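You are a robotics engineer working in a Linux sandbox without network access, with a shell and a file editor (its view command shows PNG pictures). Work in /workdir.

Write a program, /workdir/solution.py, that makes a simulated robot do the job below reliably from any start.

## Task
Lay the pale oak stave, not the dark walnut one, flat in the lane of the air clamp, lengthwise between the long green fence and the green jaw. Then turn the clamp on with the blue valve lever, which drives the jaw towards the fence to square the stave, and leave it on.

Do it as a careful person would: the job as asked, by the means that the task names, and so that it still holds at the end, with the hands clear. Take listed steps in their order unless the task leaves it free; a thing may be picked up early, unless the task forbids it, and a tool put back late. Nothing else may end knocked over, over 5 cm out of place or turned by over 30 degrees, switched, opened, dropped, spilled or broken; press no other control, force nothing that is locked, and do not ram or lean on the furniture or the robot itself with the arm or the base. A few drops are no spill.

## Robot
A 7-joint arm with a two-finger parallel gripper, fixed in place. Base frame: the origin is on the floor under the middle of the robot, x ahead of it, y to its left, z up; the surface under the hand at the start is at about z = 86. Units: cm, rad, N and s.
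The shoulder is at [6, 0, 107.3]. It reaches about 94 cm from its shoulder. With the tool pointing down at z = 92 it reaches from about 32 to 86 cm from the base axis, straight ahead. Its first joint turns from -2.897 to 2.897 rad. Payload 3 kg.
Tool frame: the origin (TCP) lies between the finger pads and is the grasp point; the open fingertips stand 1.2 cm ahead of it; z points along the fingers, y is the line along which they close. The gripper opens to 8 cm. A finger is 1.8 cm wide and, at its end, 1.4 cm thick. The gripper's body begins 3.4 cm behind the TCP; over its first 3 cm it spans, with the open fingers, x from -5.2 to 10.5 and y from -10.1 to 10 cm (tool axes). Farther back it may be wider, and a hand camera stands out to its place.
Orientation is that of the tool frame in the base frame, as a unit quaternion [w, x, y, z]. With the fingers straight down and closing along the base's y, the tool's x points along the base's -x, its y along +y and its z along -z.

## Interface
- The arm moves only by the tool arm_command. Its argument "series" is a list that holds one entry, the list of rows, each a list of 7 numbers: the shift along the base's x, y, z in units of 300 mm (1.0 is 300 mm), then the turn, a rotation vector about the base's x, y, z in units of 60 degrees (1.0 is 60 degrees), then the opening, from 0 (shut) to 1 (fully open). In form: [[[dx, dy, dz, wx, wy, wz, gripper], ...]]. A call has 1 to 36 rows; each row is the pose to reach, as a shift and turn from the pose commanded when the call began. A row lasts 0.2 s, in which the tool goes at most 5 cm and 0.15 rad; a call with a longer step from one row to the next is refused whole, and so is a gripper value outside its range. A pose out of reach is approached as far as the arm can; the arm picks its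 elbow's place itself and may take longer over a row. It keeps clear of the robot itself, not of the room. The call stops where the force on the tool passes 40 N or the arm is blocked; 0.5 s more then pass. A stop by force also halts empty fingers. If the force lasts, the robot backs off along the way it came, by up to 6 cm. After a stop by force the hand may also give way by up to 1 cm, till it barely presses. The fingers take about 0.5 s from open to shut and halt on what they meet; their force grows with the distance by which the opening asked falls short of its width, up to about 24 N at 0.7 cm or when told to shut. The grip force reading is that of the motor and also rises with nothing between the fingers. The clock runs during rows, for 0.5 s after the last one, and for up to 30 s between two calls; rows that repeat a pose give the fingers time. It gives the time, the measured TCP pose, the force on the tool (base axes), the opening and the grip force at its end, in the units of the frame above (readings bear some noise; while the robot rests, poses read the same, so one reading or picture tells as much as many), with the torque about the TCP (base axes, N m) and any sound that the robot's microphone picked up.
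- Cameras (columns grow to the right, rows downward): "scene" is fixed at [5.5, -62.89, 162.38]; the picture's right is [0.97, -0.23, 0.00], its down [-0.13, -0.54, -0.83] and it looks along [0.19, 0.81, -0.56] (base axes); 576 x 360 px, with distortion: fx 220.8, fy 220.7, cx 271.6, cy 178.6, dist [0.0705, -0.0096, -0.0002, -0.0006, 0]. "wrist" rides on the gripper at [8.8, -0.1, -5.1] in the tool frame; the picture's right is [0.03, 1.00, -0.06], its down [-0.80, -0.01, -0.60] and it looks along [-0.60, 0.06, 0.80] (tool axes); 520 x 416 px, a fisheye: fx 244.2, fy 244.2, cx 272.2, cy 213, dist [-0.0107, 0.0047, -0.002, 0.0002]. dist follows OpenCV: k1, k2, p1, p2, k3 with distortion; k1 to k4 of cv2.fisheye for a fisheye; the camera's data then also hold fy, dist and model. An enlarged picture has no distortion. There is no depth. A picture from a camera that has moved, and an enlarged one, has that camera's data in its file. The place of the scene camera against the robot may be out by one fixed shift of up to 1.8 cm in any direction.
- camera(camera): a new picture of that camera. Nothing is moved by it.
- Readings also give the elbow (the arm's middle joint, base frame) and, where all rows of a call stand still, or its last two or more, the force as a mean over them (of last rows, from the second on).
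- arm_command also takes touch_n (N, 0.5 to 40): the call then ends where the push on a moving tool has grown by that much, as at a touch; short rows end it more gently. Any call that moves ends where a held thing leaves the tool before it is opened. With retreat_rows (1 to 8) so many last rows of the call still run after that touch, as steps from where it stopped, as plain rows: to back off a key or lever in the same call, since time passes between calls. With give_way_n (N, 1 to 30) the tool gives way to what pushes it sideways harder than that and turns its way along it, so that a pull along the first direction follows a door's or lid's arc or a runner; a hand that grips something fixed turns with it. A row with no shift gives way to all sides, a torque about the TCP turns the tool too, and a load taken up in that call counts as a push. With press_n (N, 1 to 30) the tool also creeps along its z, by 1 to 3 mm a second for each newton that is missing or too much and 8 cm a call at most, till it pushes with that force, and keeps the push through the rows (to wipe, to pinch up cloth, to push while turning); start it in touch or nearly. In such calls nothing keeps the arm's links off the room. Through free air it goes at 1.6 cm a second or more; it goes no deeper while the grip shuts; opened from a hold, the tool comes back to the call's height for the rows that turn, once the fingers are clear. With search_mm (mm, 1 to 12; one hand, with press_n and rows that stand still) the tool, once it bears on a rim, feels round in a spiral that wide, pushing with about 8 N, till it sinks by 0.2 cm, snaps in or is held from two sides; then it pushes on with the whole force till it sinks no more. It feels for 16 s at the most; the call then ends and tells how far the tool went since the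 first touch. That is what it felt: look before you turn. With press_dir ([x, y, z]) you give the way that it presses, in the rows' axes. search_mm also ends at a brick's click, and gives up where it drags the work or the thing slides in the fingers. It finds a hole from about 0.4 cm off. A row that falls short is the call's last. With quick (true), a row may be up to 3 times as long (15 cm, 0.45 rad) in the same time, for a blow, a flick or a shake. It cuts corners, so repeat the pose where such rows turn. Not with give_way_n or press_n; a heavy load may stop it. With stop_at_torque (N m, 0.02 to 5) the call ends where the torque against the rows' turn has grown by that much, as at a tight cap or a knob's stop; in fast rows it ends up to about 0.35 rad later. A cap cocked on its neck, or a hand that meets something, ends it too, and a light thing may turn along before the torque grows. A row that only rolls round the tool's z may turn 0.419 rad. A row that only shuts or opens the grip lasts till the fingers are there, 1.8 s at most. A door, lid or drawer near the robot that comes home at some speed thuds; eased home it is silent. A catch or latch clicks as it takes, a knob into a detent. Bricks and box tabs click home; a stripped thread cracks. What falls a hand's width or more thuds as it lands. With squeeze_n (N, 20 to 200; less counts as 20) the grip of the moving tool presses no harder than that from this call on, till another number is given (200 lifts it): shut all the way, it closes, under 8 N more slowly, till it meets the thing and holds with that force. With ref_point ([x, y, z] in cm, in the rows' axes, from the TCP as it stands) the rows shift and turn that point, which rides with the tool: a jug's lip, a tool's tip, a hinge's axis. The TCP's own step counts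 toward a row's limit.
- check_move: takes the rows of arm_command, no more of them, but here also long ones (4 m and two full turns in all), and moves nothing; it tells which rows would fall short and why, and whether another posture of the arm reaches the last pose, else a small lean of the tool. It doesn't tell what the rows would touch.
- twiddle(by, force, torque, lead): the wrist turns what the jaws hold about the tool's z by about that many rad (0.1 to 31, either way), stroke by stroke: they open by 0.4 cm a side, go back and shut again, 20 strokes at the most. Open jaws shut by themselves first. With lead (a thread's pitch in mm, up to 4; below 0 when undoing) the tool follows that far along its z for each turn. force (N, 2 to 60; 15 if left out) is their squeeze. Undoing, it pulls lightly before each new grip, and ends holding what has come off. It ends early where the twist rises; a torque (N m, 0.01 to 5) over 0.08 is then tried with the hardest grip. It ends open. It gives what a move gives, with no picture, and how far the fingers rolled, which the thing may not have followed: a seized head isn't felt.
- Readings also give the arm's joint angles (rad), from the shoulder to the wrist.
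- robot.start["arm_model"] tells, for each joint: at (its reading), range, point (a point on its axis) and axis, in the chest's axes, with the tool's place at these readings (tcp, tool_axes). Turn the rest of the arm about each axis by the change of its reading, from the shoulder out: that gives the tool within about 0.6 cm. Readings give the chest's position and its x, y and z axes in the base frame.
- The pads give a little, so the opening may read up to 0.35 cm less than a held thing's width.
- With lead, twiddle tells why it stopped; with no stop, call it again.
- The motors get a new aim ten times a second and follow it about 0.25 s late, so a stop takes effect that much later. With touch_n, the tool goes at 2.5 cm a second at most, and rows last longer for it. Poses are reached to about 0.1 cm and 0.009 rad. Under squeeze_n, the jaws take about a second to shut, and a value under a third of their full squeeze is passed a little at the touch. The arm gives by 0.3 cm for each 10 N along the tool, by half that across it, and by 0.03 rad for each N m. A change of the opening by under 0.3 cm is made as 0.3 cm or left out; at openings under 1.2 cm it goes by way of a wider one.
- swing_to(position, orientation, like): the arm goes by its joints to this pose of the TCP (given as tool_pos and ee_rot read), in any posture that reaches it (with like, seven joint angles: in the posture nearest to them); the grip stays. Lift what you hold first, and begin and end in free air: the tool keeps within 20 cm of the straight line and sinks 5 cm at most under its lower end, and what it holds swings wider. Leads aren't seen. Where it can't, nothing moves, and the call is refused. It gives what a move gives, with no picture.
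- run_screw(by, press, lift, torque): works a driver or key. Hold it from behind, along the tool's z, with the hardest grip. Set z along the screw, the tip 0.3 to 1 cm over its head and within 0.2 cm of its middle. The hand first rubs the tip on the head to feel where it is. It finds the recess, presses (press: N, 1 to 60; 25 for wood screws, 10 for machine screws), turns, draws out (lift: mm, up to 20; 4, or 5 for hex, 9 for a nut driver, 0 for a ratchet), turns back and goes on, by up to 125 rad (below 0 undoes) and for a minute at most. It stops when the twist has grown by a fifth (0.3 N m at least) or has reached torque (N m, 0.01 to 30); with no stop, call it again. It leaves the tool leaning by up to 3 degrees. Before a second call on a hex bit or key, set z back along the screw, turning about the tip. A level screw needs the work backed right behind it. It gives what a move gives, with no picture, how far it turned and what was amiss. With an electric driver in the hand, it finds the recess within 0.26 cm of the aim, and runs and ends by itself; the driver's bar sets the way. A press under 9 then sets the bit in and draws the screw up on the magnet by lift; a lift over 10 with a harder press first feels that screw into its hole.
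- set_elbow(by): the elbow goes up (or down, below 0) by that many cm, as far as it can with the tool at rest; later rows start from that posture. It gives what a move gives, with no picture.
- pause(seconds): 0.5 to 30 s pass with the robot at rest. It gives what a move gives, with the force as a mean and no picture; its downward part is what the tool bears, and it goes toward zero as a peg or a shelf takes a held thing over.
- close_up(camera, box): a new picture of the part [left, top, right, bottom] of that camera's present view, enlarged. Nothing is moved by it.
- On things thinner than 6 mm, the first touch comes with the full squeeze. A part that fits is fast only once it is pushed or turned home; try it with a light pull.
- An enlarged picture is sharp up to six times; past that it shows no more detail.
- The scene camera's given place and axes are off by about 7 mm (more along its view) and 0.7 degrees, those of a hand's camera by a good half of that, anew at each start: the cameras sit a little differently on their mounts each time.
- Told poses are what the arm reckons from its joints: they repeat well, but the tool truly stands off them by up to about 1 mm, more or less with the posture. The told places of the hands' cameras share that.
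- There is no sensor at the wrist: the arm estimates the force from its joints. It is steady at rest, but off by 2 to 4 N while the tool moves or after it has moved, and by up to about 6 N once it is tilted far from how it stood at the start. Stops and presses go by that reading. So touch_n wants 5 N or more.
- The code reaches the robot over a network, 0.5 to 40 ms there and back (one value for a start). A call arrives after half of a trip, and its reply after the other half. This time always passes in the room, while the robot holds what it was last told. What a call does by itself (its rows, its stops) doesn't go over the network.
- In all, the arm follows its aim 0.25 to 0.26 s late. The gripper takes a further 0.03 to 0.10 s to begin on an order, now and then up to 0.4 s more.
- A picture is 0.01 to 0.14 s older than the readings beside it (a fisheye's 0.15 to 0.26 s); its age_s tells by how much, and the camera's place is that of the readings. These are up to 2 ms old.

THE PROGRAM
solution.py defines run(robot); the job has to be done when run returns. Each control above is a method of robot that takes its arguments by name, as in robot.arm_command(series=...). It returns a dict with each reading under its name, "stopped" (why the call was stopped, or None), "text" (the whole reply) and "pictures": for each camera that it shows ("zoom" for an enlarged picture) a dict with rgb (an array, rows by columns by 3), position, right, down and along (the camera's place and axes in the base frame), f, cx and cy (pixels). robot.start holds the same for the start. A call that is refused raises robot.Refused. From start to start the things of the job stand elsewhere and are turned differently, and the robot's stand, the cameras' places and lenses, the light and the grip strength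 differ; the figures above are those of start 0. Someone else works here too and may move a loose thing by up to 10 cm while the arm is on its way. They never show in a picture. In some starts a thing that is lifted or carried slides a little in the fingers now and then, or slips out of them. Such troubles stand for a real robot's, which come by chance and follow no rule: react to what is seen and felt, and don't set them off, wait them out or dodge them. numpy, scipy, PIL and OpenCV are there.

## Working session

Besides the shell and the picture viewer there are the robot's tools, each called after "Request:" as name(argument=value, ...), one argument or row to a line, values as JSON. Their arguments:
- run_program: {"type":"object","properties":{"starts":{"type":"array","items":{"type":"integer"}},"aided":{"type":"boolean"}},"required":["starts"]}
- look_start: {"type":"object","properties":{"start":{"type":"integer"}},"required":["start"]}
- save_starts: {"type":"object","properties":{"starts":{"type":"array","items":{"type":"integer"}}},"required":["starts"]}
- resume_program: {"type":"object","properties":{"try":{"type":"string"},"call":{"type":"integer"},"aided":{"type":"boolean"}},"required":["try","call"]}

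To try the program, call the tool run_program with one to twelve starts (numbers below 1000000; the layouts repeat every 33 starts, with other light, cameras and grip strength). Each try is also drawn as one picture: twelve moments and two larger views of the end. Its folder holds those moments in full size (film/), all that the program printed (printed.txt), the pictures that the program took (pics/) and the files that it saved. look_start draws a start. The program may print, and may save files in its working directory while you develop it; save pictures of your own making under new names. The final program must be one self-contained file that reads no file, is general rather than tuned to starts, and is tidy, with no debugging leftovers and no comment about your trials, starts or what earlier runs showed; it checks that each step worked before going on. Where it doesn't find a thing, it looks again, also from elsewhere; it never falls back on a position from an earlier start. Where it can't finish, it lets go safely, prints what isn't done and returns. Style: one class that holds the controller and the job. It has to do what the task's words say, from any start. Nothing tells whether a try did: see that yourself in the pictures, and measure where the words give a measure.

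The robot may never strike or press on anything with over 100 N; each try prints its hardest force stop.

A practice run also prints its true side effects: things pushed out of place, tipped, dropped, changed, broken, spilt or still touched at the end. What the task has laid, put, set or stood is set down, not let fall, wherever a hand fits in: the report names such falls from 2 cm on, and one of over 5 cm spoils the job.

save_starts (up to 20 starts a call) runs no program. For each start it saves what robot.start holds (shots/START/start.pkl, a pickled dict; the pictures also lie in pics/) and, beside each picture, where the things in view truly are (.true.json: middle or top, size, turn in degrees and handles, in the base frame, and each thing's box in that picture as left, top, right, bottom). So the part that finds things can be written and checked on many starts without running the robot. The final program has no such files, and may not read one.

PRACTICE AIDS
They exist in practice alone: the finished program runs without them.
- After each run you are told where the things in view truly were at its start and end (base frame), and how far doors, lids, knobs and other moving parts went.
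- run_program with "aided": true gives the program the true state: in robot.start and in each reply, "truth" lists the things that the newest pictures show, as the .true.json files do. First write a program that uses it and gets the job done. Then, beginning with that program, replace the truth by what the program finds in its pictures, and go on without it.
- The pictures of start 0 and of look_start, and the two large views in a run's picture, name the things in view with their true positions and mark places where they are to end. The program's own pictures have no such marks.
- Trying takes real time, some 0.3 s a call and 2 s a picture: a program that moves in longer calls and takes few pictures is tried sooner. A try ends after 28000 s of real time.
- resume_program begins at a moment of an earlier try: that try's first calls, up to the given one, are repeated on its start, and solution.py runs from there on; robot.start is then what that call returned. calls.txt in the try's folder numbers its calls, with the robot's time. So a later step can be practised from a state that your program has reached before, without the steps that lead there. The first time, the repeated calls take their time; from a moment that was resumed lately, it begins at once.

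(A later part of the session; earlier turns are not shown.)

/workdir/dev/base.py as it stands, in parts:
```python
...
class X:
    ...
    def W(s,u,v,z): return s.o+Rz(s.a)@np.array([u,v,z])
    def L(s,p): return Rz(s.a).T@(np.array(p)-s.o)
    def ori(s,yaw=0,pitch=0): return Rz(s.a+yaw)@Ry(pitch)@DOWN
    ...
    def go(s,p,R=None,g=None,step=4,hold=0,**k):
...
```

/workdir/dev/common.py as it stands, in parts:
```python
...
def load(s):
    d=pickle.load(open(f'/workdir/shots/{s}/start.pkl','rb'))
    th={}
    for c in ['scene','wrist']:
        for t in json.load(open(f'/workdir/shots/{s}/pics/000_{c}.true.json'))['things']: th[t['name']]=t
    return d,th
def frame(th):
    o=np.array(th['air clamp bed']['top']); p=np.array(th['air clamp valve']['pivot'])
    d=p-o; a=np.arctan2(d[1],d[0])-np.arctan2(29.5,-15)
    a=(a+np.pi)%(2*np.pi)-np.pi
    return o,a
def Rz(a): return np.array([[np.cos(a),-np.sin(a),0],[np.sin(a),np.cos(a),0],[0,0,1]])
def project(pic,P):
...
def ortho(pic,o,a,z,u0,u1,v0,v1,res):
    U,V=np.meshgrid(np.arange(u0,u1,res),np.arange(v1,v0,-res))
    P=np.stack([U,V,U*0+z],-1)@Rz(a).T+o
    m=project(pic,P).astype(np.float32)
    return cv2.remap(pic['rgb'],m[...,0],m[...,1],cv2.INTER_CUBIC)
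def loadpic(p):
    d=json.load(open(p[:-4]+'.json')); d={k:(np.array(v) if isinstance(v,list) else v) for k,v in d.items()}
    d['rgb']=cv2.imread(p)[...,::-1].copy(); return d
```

```bash
cd /workdir; ls runs/004_start7/* ; head -c 1800 runs/004_start7/printed.txt; cat > dev/mont.py <<'E'
import sys,cv2,numpy as np,glob,os
out=sys.argv[1]; nc=int(sys.argv[2]); fs=sys.argv[3:]
ims=[cv2.imread(f) for f in fs]
h=max(i.shape[0] for i in ims); w=max(i.shape[1] for i in ims)
o=np.zeros((h*((len(ims)+nc-1)//nc),w*nc,3),np.uint8)
for k,(i,f) in enumerate(zip(ims,fs)):
    cv2.putText(i,os.path.basename(f)[:-4],(5,18),0,0.55,(0,255,255),1)
    o[k//nc*h:k//nc*h+i.shape[0],k%nc*w:k%nc*w+i.shape[1]]=i
cv2.imwrite(out,o)
E
python3 dev/mont.py pics/a.png 4 runs/004_start7/pics/*.png
```

```text
runs/004_start7/calls.txt
runs/004_start7/film.png
runs/004_start7/printed.txt
runs/004_start7/solution.py

runs/004_start7/film:
00_0s.png
01_6s.png
02_6s.png
03_6s.png
04_10s.png
05_13s.png
06_13s.png
07_15s.png
08_19s.png
09_22s.png
10_22s.png
11_22s.png

runs/004_start7/pics:
000_scene.json
000_scene.png
000_wrist.json
000_wrist.png
002_wrist.json
002_wrist.png
004_wrist.json
004_wrist.png
005_zoom.json
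005_zoom.png
008_wrist.json
008_wrist.png
009_scene.json
009_scene.png
011_wrist.json
011_wrist.png
013_wrist.json
013_wrist.png
014_scene.json
014_scene.png
015_zoom.json
015_zoom.png
018_wrist.json
018_wrist.png
019_scene.json
019_scene.png
021_wrist.json
021_wrist.png
022_scene.json
022_scene.png
025_scene.json
025_scene.png
027_scene.json
027_scene.png
[{'name': 'oak stave', 'centre': [66.5, 24.8, 88.2], 'size': [26.0, 6.0, 3.0], 'yaw': 45.0, 'tilt': 0, 'foot_top_z': [86.7, 89.7]}, {'name': 'air clamp bed', 'top': [65.5, 45.9, 88.7], 'size': [40.0, 18.0], 'yaw': 43.0}, {'name': 'air clamp valve', 'centre': [37.7, 60.3, 97.7], 'handles': [[39.3, 61.8, 97.7]], 'moves': 'turns', 'axis': [0.0, 0.0, 1.0], 'pivot': [34.4, 57.3, 97.7], 'now': 0.0, 'shut_open': [0.0, 90.0]}]
go [-25.  -0.  35.] -> [-24.98  -0.05  34.97] F [-1.2  0.9 -0.5] T [-0.13 -0.25 -0.12] gap 8.01 0.1 stop None q [0.639, 0.037, -0.012, 1.555, -0.035, 1.847, -0.129] t 2.1
dict_keys(['stopped', 'text', 't', 'tool_pos', 'ee_rot', 'force', 'torque', 'finger_gap', 'finger_force', 'joint angles', 'elbow', "joints allow a turn about the tool's z of", 'chest position', 'chest axes', 'truth', 'pictures']) t: 2.1
tool_pos: [47.24, 28.86, 123.67]
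ee_rot: [-0.139, -0.363, 0.92, -0.054]
force: [-1.5, -0.2, -0.5]
torque: [0.07, -0.27, -0.12]
finger_gap: 8.01
finger_force: 0.1
joint angles: [0.639, 0.037, -0.012, 1.555, -0.035, 1.847, -0.129]
elbow: [13.61, 5.5, 138.58]
joints allow a turn about the tool's z of: [2.094, -3.491]
chest position: [0.0, 0.0, 107.3]
chest axes: [[1.0, 0.0, 0.0], [0.0, 1.0, 0.0], [0.0, 0.0, 1.0]] dict_keys([])
dict_keys(['stopped', 'text', 'taken', 'truth', 'pictures']) taken
go [-15. -15.  22.] -> [-15.04 -15.07  21.99] F [-0.8  0.5 -0.5] T [-0.08 -0.14  0.04] gap 8.01 0.0 stop None q [0.489, 0.476, -0.082, 1.276, -0.059, 1.676, -0.337] t 4.2
1.45 times; it has an f, cx and cy of its own {'position': array([ 59.56,  19.88, 117.97]), 'right': array([-0.7305,  0.6827,  0.0181]), 'down': array([0.6538, 0.6913, 0.3075]), 'along': array([ 0.1974,  0.2364, -0.9514]), 'f': 366.6, 'cx': 268.3, 'cy': 376.1, 'age_s': 0.216, 'rgb': (520, 520, 3)}
go [
```

View /workdir/pics/a.png

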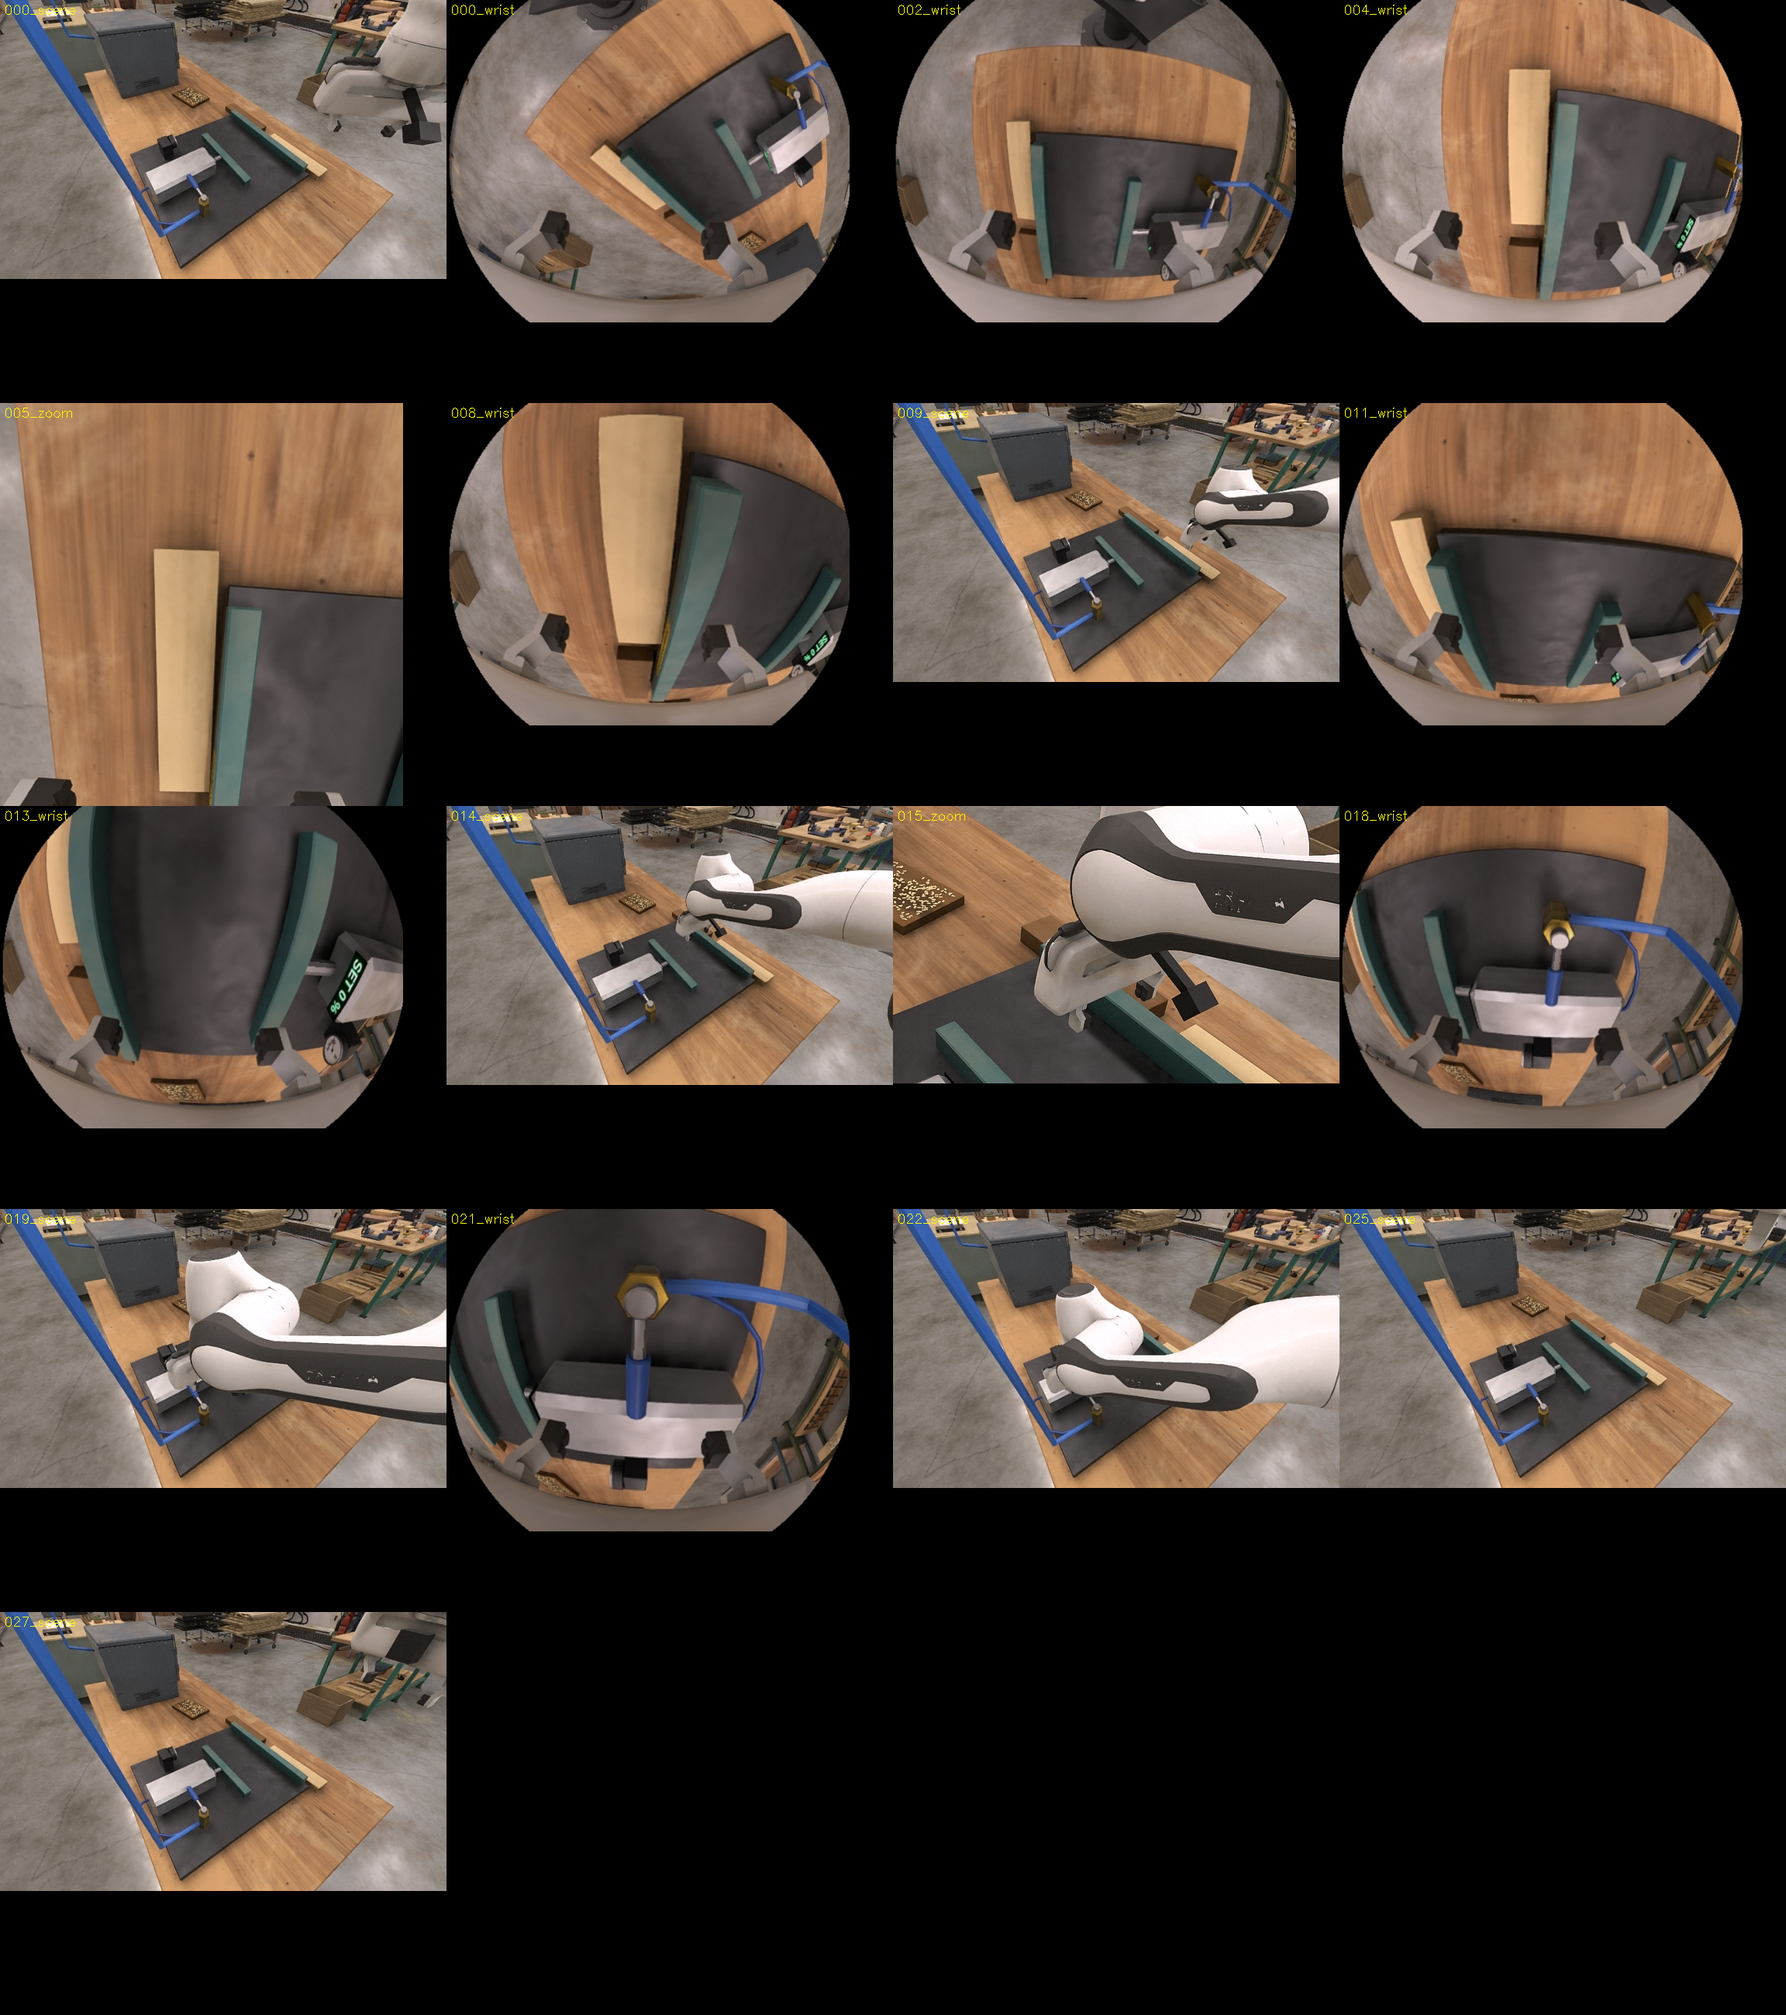

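```bash
cd /workdir/dev; cat > wire.py <<'E'
from common import *
def box_edges(b):
    u0,u1,v0,v1,z0,z1=b
    c=[(u,v,z) for u in(u0,u1) for v in(v0,v1) for z in(z0,z1)]
    return [(np.array(c[i]),np.array(c[j])) for i in range(8) for j in range(i) if bin(i^j).count('1')==1]
def draw(pic,o,a,boxes,k=2,col=(255,0,255)):
    im=cv2.resize(pic['rgb'][...,::-1],None,fx=k,fy=k,interpolation=cv2.INTER_CUBIC)
    for b in boxes:
        for p,q in box_edges(b):
            P=np.linspace(p,q,int(np.linalg.norm(p-q)*1.5)+3)@Rz(a).T+o
            for x,y in (project(pic,P)+.5)*k-.5:
                if 0<=x<im.shape[1]-1 and 0<=y<im.shape[0]-1: im[int(round(y)),int(round(x))]=col
    return im
if __name__=='__main__':
    d,th=load(7); o,a=frame(th)
    B=[(-20,20,-12,-9,0,4),(-13,13,10,12,0.3,3.5),(-22,22,-12,42,-2,0),(-4.5,4.5,16,39,0,7)]
    ims=[draw(loadpic(f'../runs/004_start7/pics/{n}_wrist.png'),o,a,B) for n in ['002','008','011','018']]
    cv2.imwrite('../pics/a.png',np.vstack([np.hstack(ims[:2]),np.hstack(ims[2:])]))
E
python3 wire.py
```

```text
(no output)
```

View /workdir/pics/a.png

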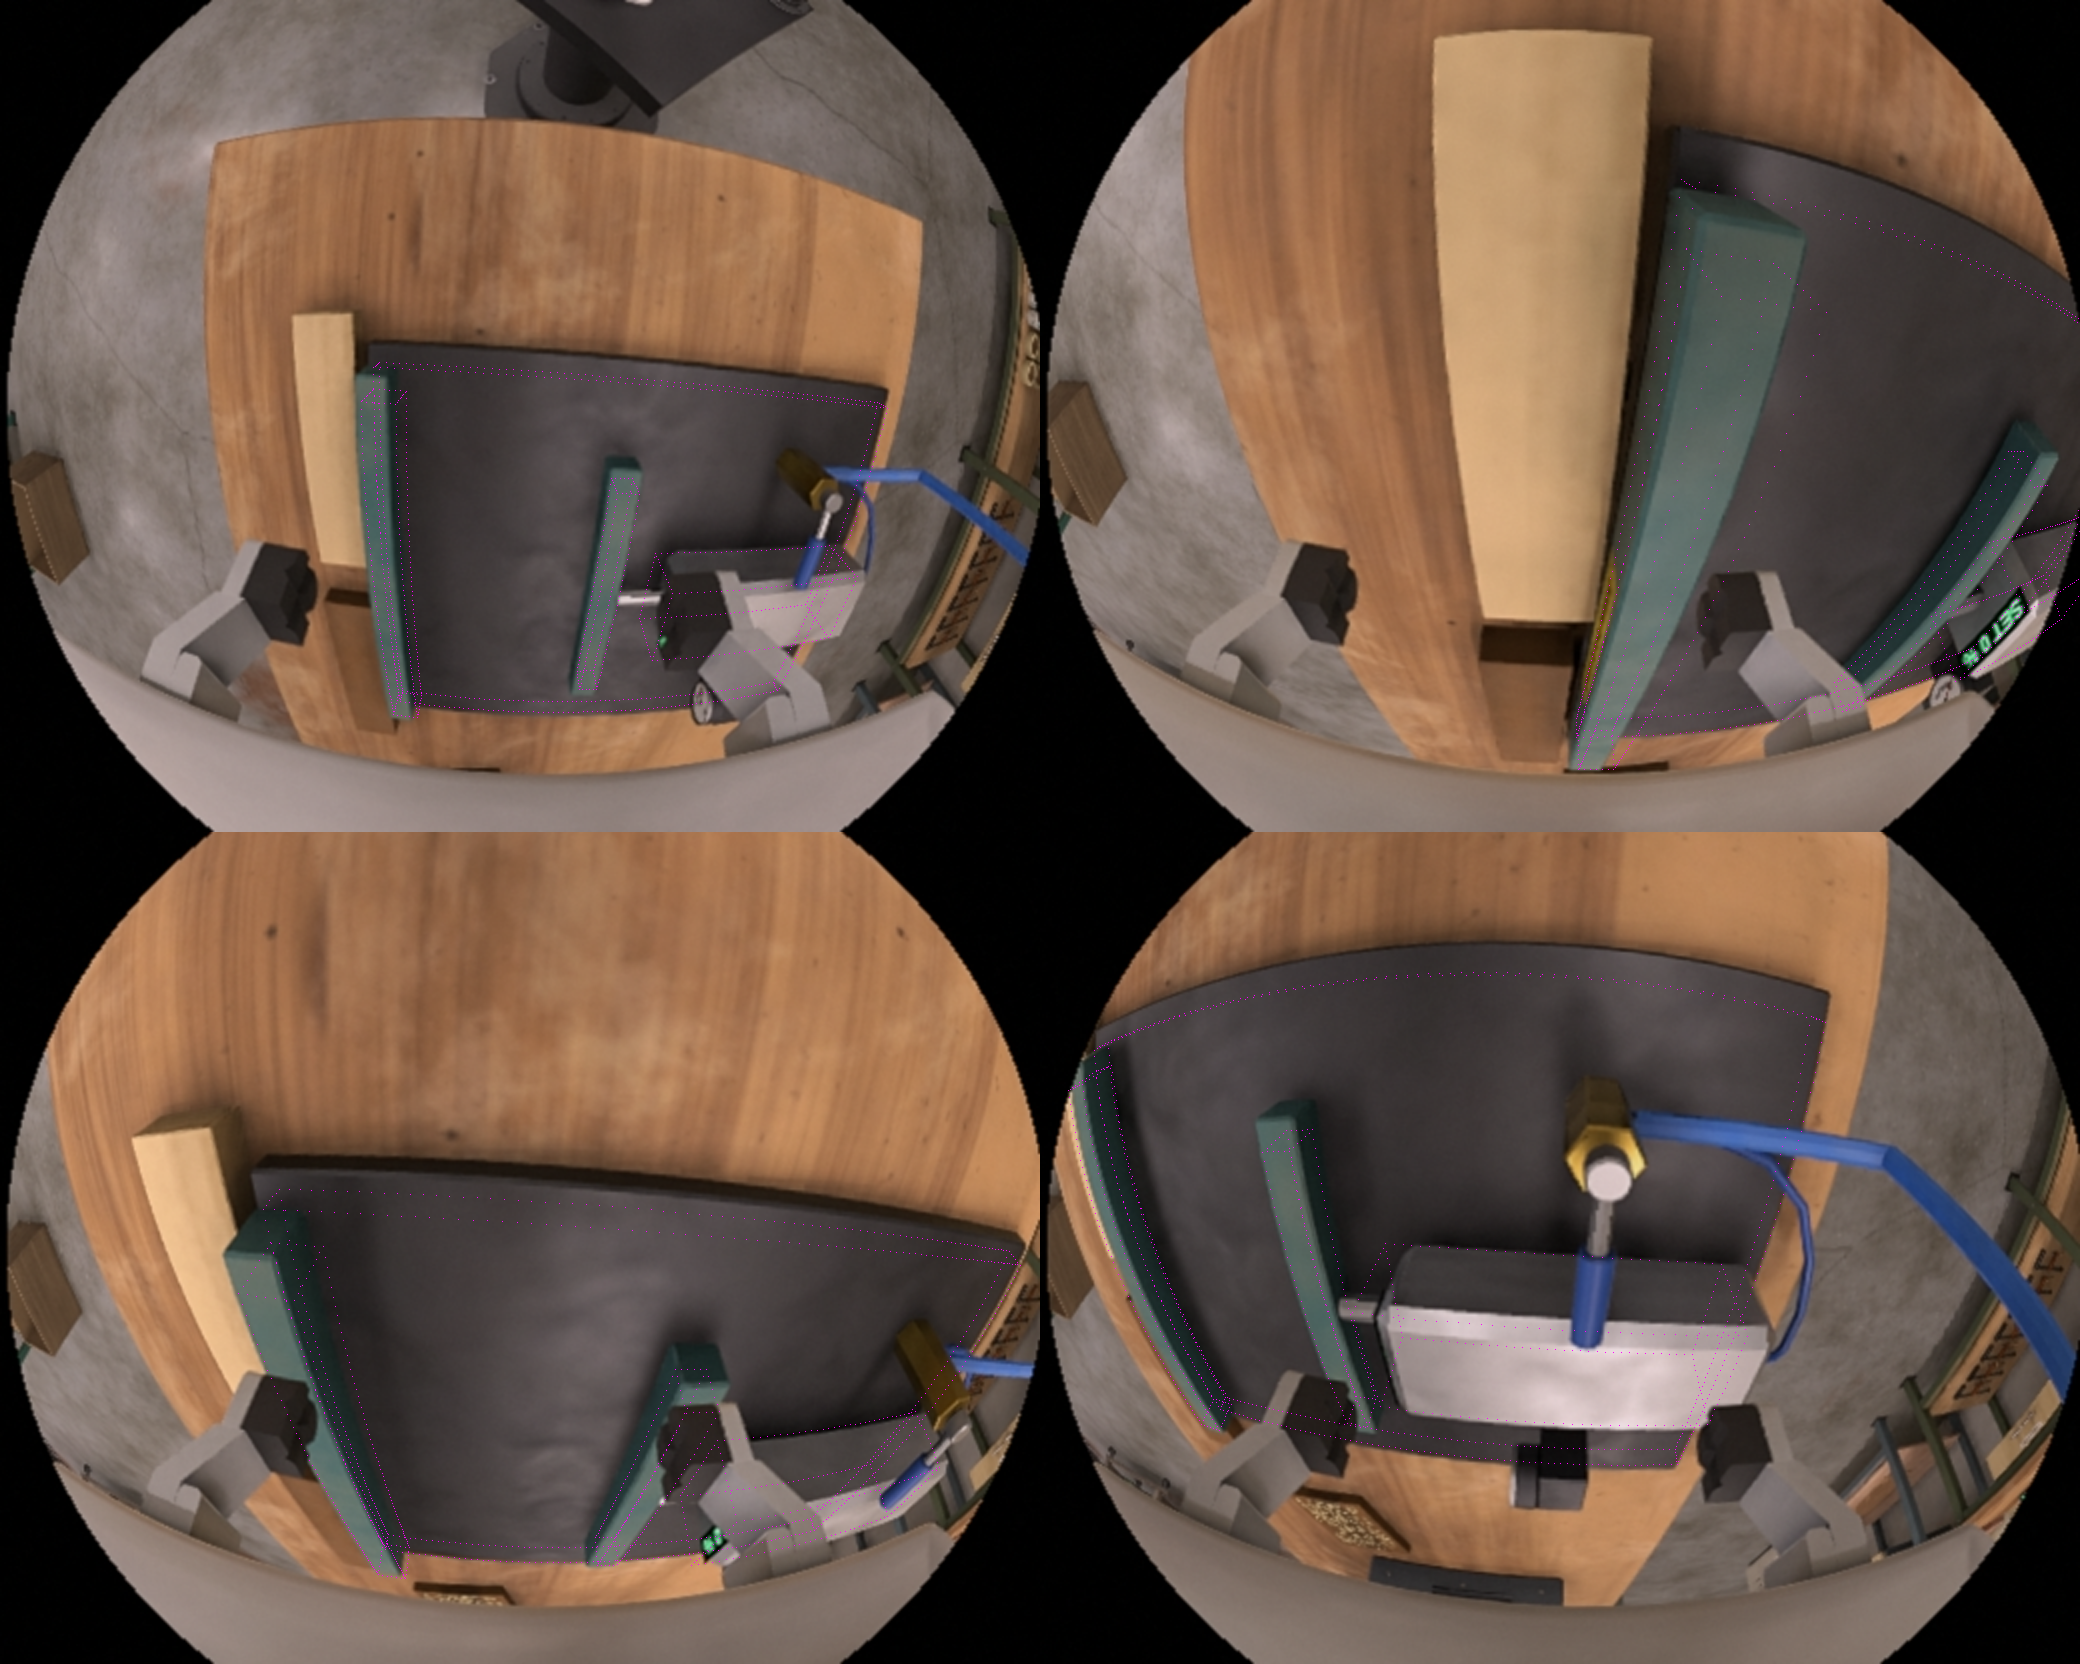

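```bash
cd /workdir/dev; cat > tri.py <<'E'
from common import *
from scipy.optimize import least_squares
np.set_printoptions(precision=2,suppress=True)
d,th=load(7); o,a=frame(th)
P=[loadpic(f'../runs/004_start7/pics/{n}_wrist.png') for n in ['002','008','011','018']]
def tri(name,*pts,z=None):
    def res(x):
        r=[]
        for px,py in pts:
            i=(px>=1040)+2*(py>=832)
            r+=list(project(P[i],Rz(a)@x+o)-((np.array([px%1040,py%832])+.5)/2-.5))
        if z is not None: r.append(100*(x[2]-z))
        return r
    s=least_squares(res,[-10,0,0]); print(name,s.x,np.abs(s.fun).max().round(1))
tri('fence near outer',(357,376),(1705,218),(224,1254))
tri('fence near inner',(387,377),(1804,235),(277,1254))
tri('fence far outer',(394,718),(1576,770),(382,1574))
tri('fence far inner',(411,718),(1600,768),(399,1575))
tri('jaw near in',(611,469),(2040,450),(682,1382),(1257,1120))
tri('jaw near out',(640,470),(2057,456),(728,1384),(1294,1117))
tri('jaw far in',(573,693),(590,1564))
tri('jaw far out',(594,693),(612,1564))
tri('plate nl',(368,346),(252,1172),(1675,128))
tri('plate nr',(887,390),(1024,1243),(1829,994))
tri('plate fr',(1676,1467),z=0)
tri('stave',(293,315),(1435,39),(133,1137))
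tri('stave',(352,313),(1651,38),(212,1128))
tri('stave',(320,563),(1484,619))
tri('hub',(834,503),(1609,1181))
tri('tip',(801,586),(1586,1345),(886,1503))
tri('blue0',(817,541),(1596,1256),(924,1462))
tri('pipe knee',(920,476),(1887,1157))
tri('bench nl',(217,144),z=-2);tri('bench nr',(922,222),z=-2);tri('bench l',(230,540),z=-2);tri('bench l',(297,738),z=-2);tri('bench r',(880,480),z=-2)
tri('cyl top',(863,581),(1768,1345))
tri('walnut',(326,601),(1483,660))
print(Rz(a).T@(np.array(th['oak stave']['centre'])-o))
E
python3 tri.py; python3 -c "
from common import *
ims=[]
for s in [0,2,3,6,14,16,19,22,23,26,27,28,32,25,10,12]:
    d,th=load(s); o,a=frame(th)
    im=ortho(d['pictures']['wrist'],o,a,-2,-55,45,-45,55,0.25)[...,::-1].copy()
    for v in (-30,-25): cv2.line(im,(0,int((55-v)*4)),(40,int((55-v)*4)),(255,0,255),1)
    cv2.putText(im,str(s),(5,25),0,0.8,(0,255,255),2); ims.append(im)
cv2.imwrite('../pics/a.png',np.vstack([np.hstack(ims[r*4:r*4+4]) for r in range(4)]))
"
```

```text
fence near outer [-21.76 -12.55   3.41] 1.3
fence near inner [-21.78  -9.77   3.23] 1.2
fence far outer [ 21.56 -12.03   3.6 ] 0.7
fence far inner [21.17 -9.96  3.49] 0.5
jaw near in [-14.83   9.4    2.77] 0.8
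jaw near out [-14.75  12.13   2.87] 1.4
jaw far in [14.48  9.59  2.83] 0.2
jaw far out [14.42 11.91  2.96] 0.6
plate nl [-23.76 -12.67  -0.64] 0.8
plate nr [-23.76  42.34  -0.77] 0.5
plate fr [22.7  42.08  0.  ] 0.0
stave [-26.33 -19.83   0.29] 1.1
stave [-26.56 -13.82   0.45] 1.3
stave [ -1.05 -18.73   1.01] 0.2
hub [-14.87  29.33   9.21] 0.7
tip [-5.39 29.32  8.88] 1.2
blue0 [-10.71  29.26   8.59] 0.3
pipe knee [-16.92  43.24   7.52] 0.2
bench nl [-44.6  -31.65  -2.  ] 0.0
bench nr [-44.72  46.61  -2.  ] 0.0
bench l [  0.23 -32.44  -2.  ] 0.0
bench l [ 41.98 -32.73  -2.  ] 0.0
bench r [-12.23  46.39  -2.  ] 0.0
cyl top [-3.42 40.88  6.72] 0.1
walnut [  4.71 -19.17   0.61] 0.3
[-13.64 -16.13  -0.5 ]
```

View /workdir/pics/a.png

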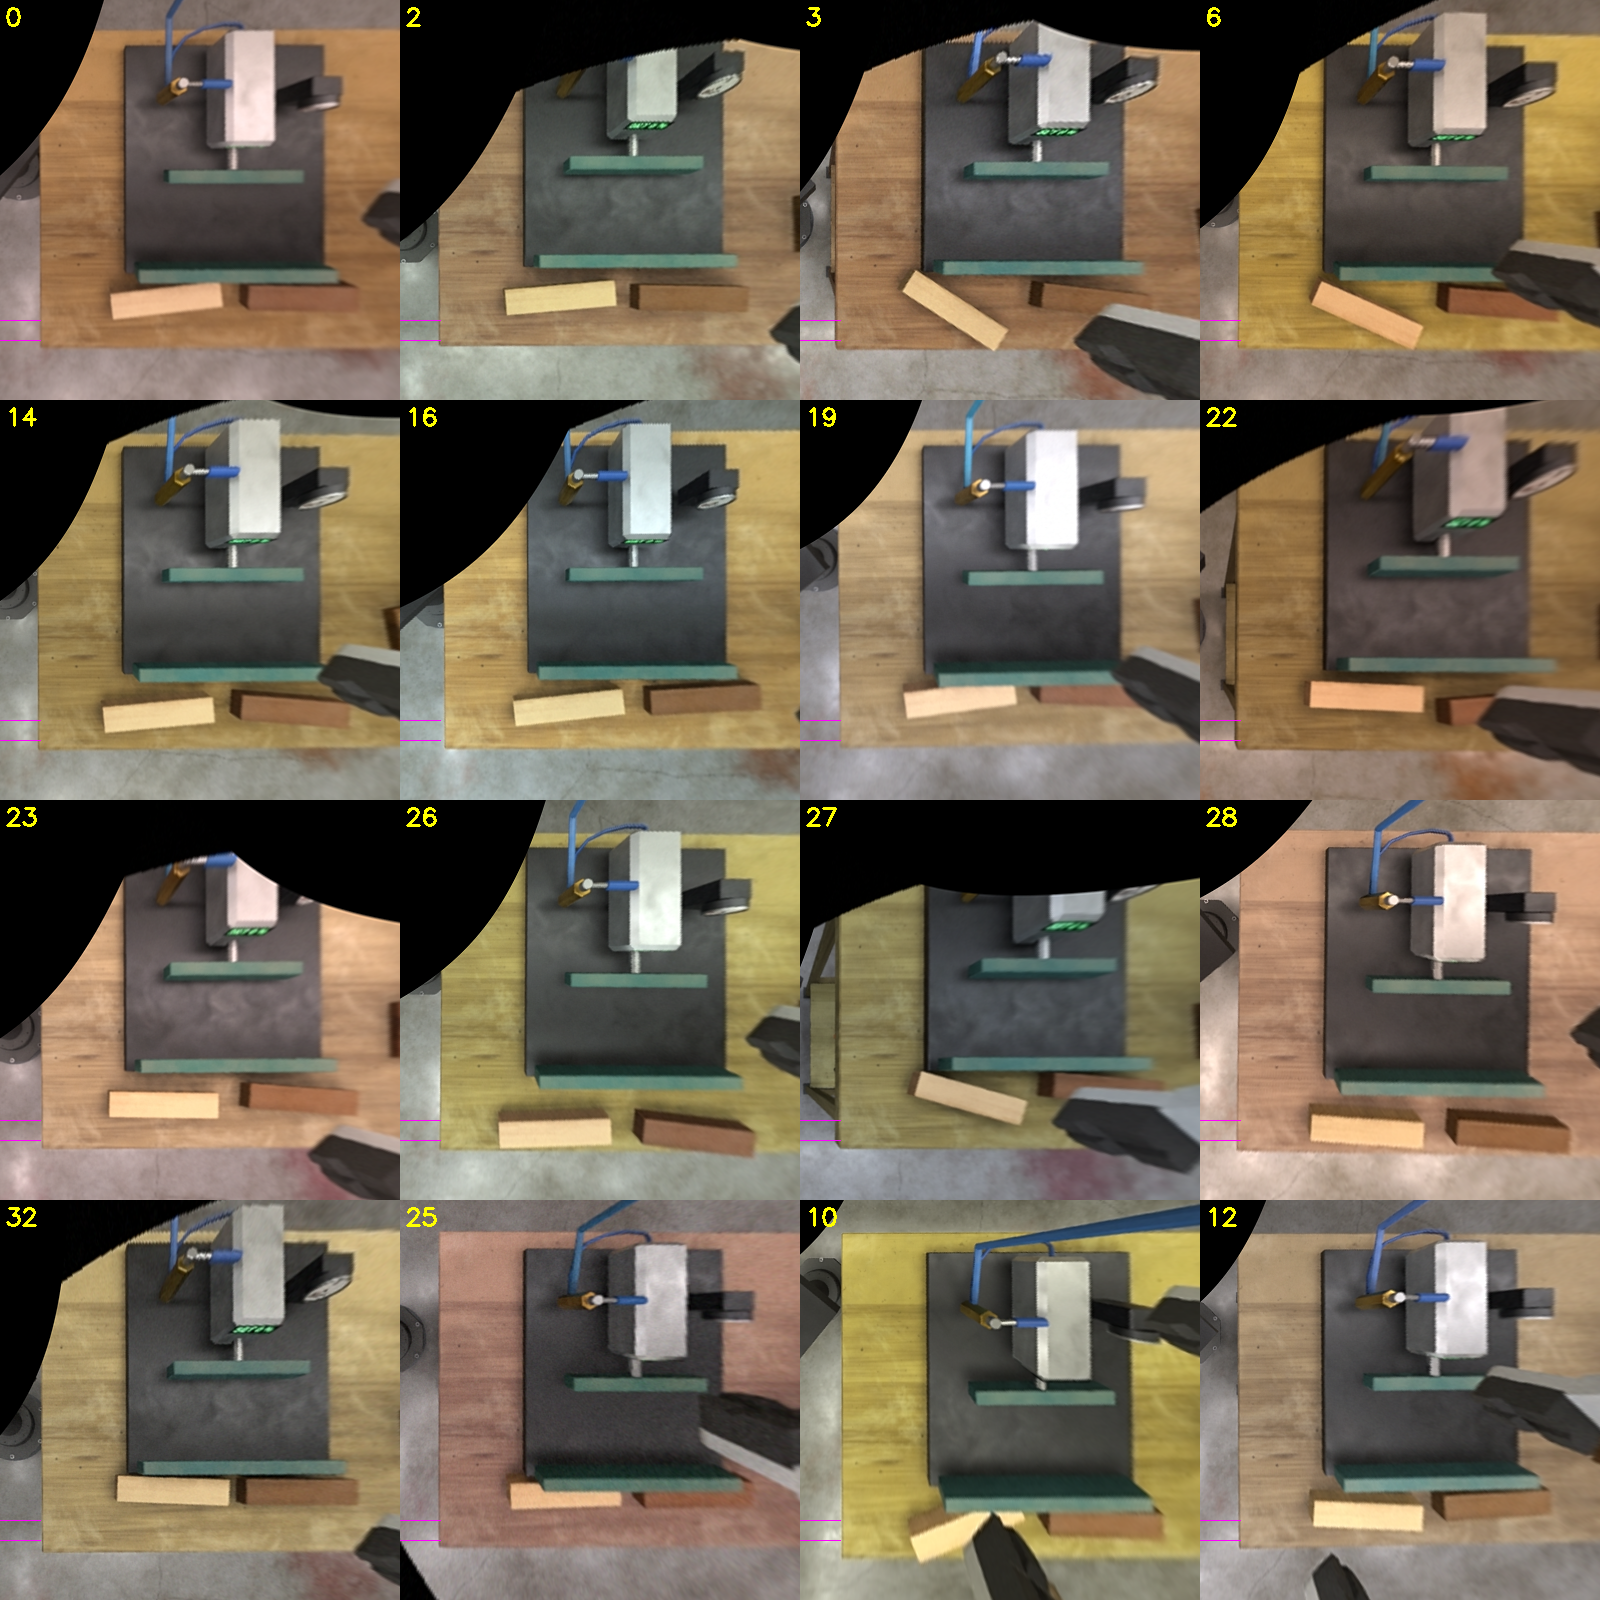

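```bash
cd /workdir/dev; cat > pipe.py <<'E'
from common import *
ims=[]
for s,c in [(4,'wrist'),(9,'wrist'),(17,'wrist'),(31,'wrist'),(25,'wrist'),(13,'wrist'),(4,'scene'),(8,'scene'),(11,'scene'),(1,'scene'),(10,'scene'),(7,'scene')]:
    d,th=load(s); o,a=frame(th); p=d['pictures'][c]
    im=np.zeros((416,576,3),np.uint8); r=p['rgb'][...,::-1]; im[:r.shape[0],:r.shape[1]]=r
    for z in range(8,70,4):
        x,y=project(p,Rz(a)@np.array([-17,43.5,z])+o); cv2.circle(im,(int(x),int(y)),2,(0,0,255),-1)
    ims.append(im)
cv2.imwrite('../pics/a.png',np.vstack([np.hstack(ims[r*3:r*3+3]) for r in range(4)]))
E
python3 pipe.py
```

```text
(no output)
```

View /workdir/pics/a.png

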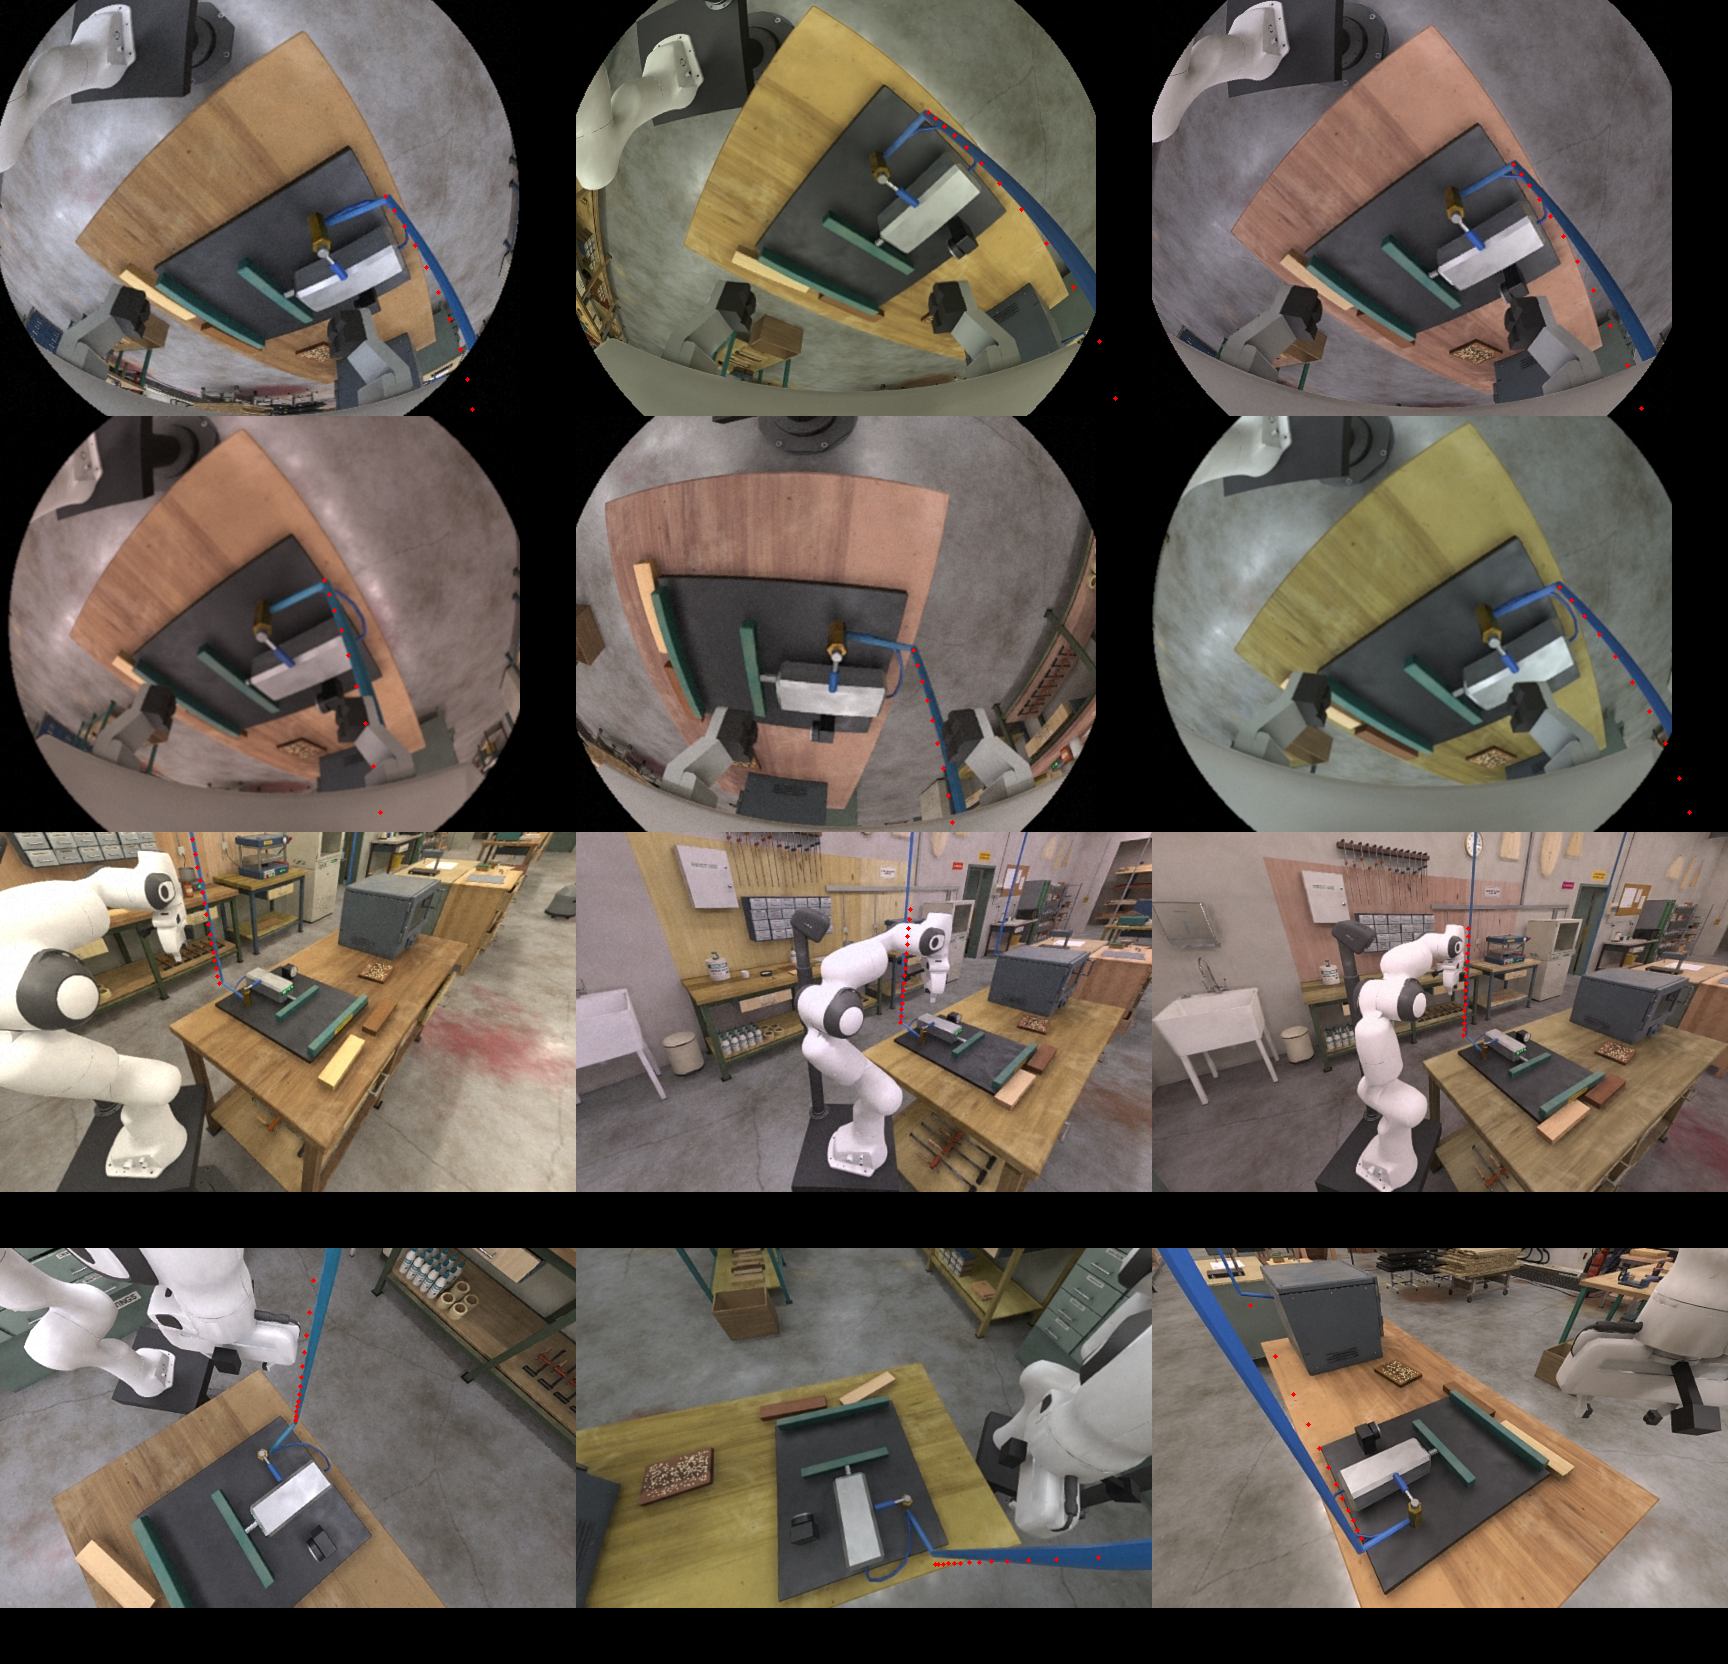

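```bash
cd /workdir; cat dev/base.py > solution.py; cat >> solution.py <<'E'
def run(robot):
    np.set_printoptions(precision=2,suppress=True)
    x=X(robot)
    def truth(cam='wrist'):
        r=robot.camera(camera=cam); th={t['name']:t for t in r['truth']}
        if 'air clamp valve' in th: print('   valve',th['air clamp valve']['now'])
        if 'oak stave' in th:
            t=th['oak stave']; c=x.L(t['centre']); y=(np.radians(t['yaw'])-x.a+np.pi/2)%np.pi-np.pi/2
            print('   stave',c,np.degrees(y).round(1),t['tilt']); return c,y
    for (u,v,z,yaw,pitch) in [(-20,0,30,0,0.3),(-15,-5,22,1.5,0),(-15,5,22,-1.5,0)]:
        x.go(x.W(u,v,z),x.ori(yaw,pitch),hold=1); c,y=truth()
    x.go(x.W(-15,-10.8,8),x.ori(),g=0)
    x.go(x.W(-15,-10.8,4),step=0.2,touch_n=6); print(x.last['text'][:300])
    x.go(x.W(-15,-10.8,8)); x.go(x.W(-15,0,8)); x.go(x.W(-15,0,4))
    x.go(x.W(-15,0,0),step=0.2,touch_n=6)
    x.go(x.W(-15,0,9),g=1)
    d=np.array([np.cos(y),np.sin(y),0]); p=c+d*(-25.3-c[0])/d[0]
    x.go(x.W(p[0],p[1],9),x.ori(y)); x.go(x.W(p[0],p[1],4)); x.go(x.W(p[0],p[1],0.2),step=0.5,touch_n=7)
    x.go(x.p,g=0,hold=3); truth()
    x.go(x.W(p[0]-4,p[1]-5,0.5),step=1); truth()
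    x.go(x.W(p[0]-4,p[1]-5,0.2))
    x.go(x.p,g=1,hold=3); x.go(x.p+[0,0,10]); c,y=truth()
    x.go(x.W(c[0],c[1],9),x.ori(y)); x.go(x.W(c[0],c[1],4)); x.go(x.W(c[0],c[1],-0.3),step=0.3,touch_n=7)
    x.go(x.W(c[0],c[1],0.9))
    x.go(x.p,g=0,hold=3); truth(); truth('scene')
    x.go(x.p+[0,0,8],step=2); truth()
    x.go(x.W(-1,0,8.9),x.ori(0),step=2.5); truth()
    x.go(x.W(-1,0,4.5),step=2); x.go(x.W(-1,0,2),step=0.25,touch_n=6); truth()
    x.go(x.p,g=1,hold=3); x.go(x.p+[0,0,12]); truth()
    x.go(x.W(-12,10,20),x.ori(np.pi/2),g=0); x.go(x.W(-8,26,16)); truth(); x.go(x.W(-8,26,9.2),step=0.5,touch_n=7); truth(); truth('scene')
    for t in range(-15,80,10):
        x.go(x.W(-15+7*np.cos(np.radians(t)),29.5+7*np.sin(np.radians(t)),9.2),step=0.4); truth()
        if x.last['stopped']: break
    print(x.last['text'])
    truth('scene')
    x.go(x.p+Rz(x.a)@[1.5,-1,0]); x.go(x.p+[0,0,8]); truth()
    x.go(x.W(-12,10,22),x.ori(np.pi/2),g=1);x.go(x.W(-12,0,22),x.ori(0),g=1); truth(); truth('scene')
E
```

```text
(no output)
```

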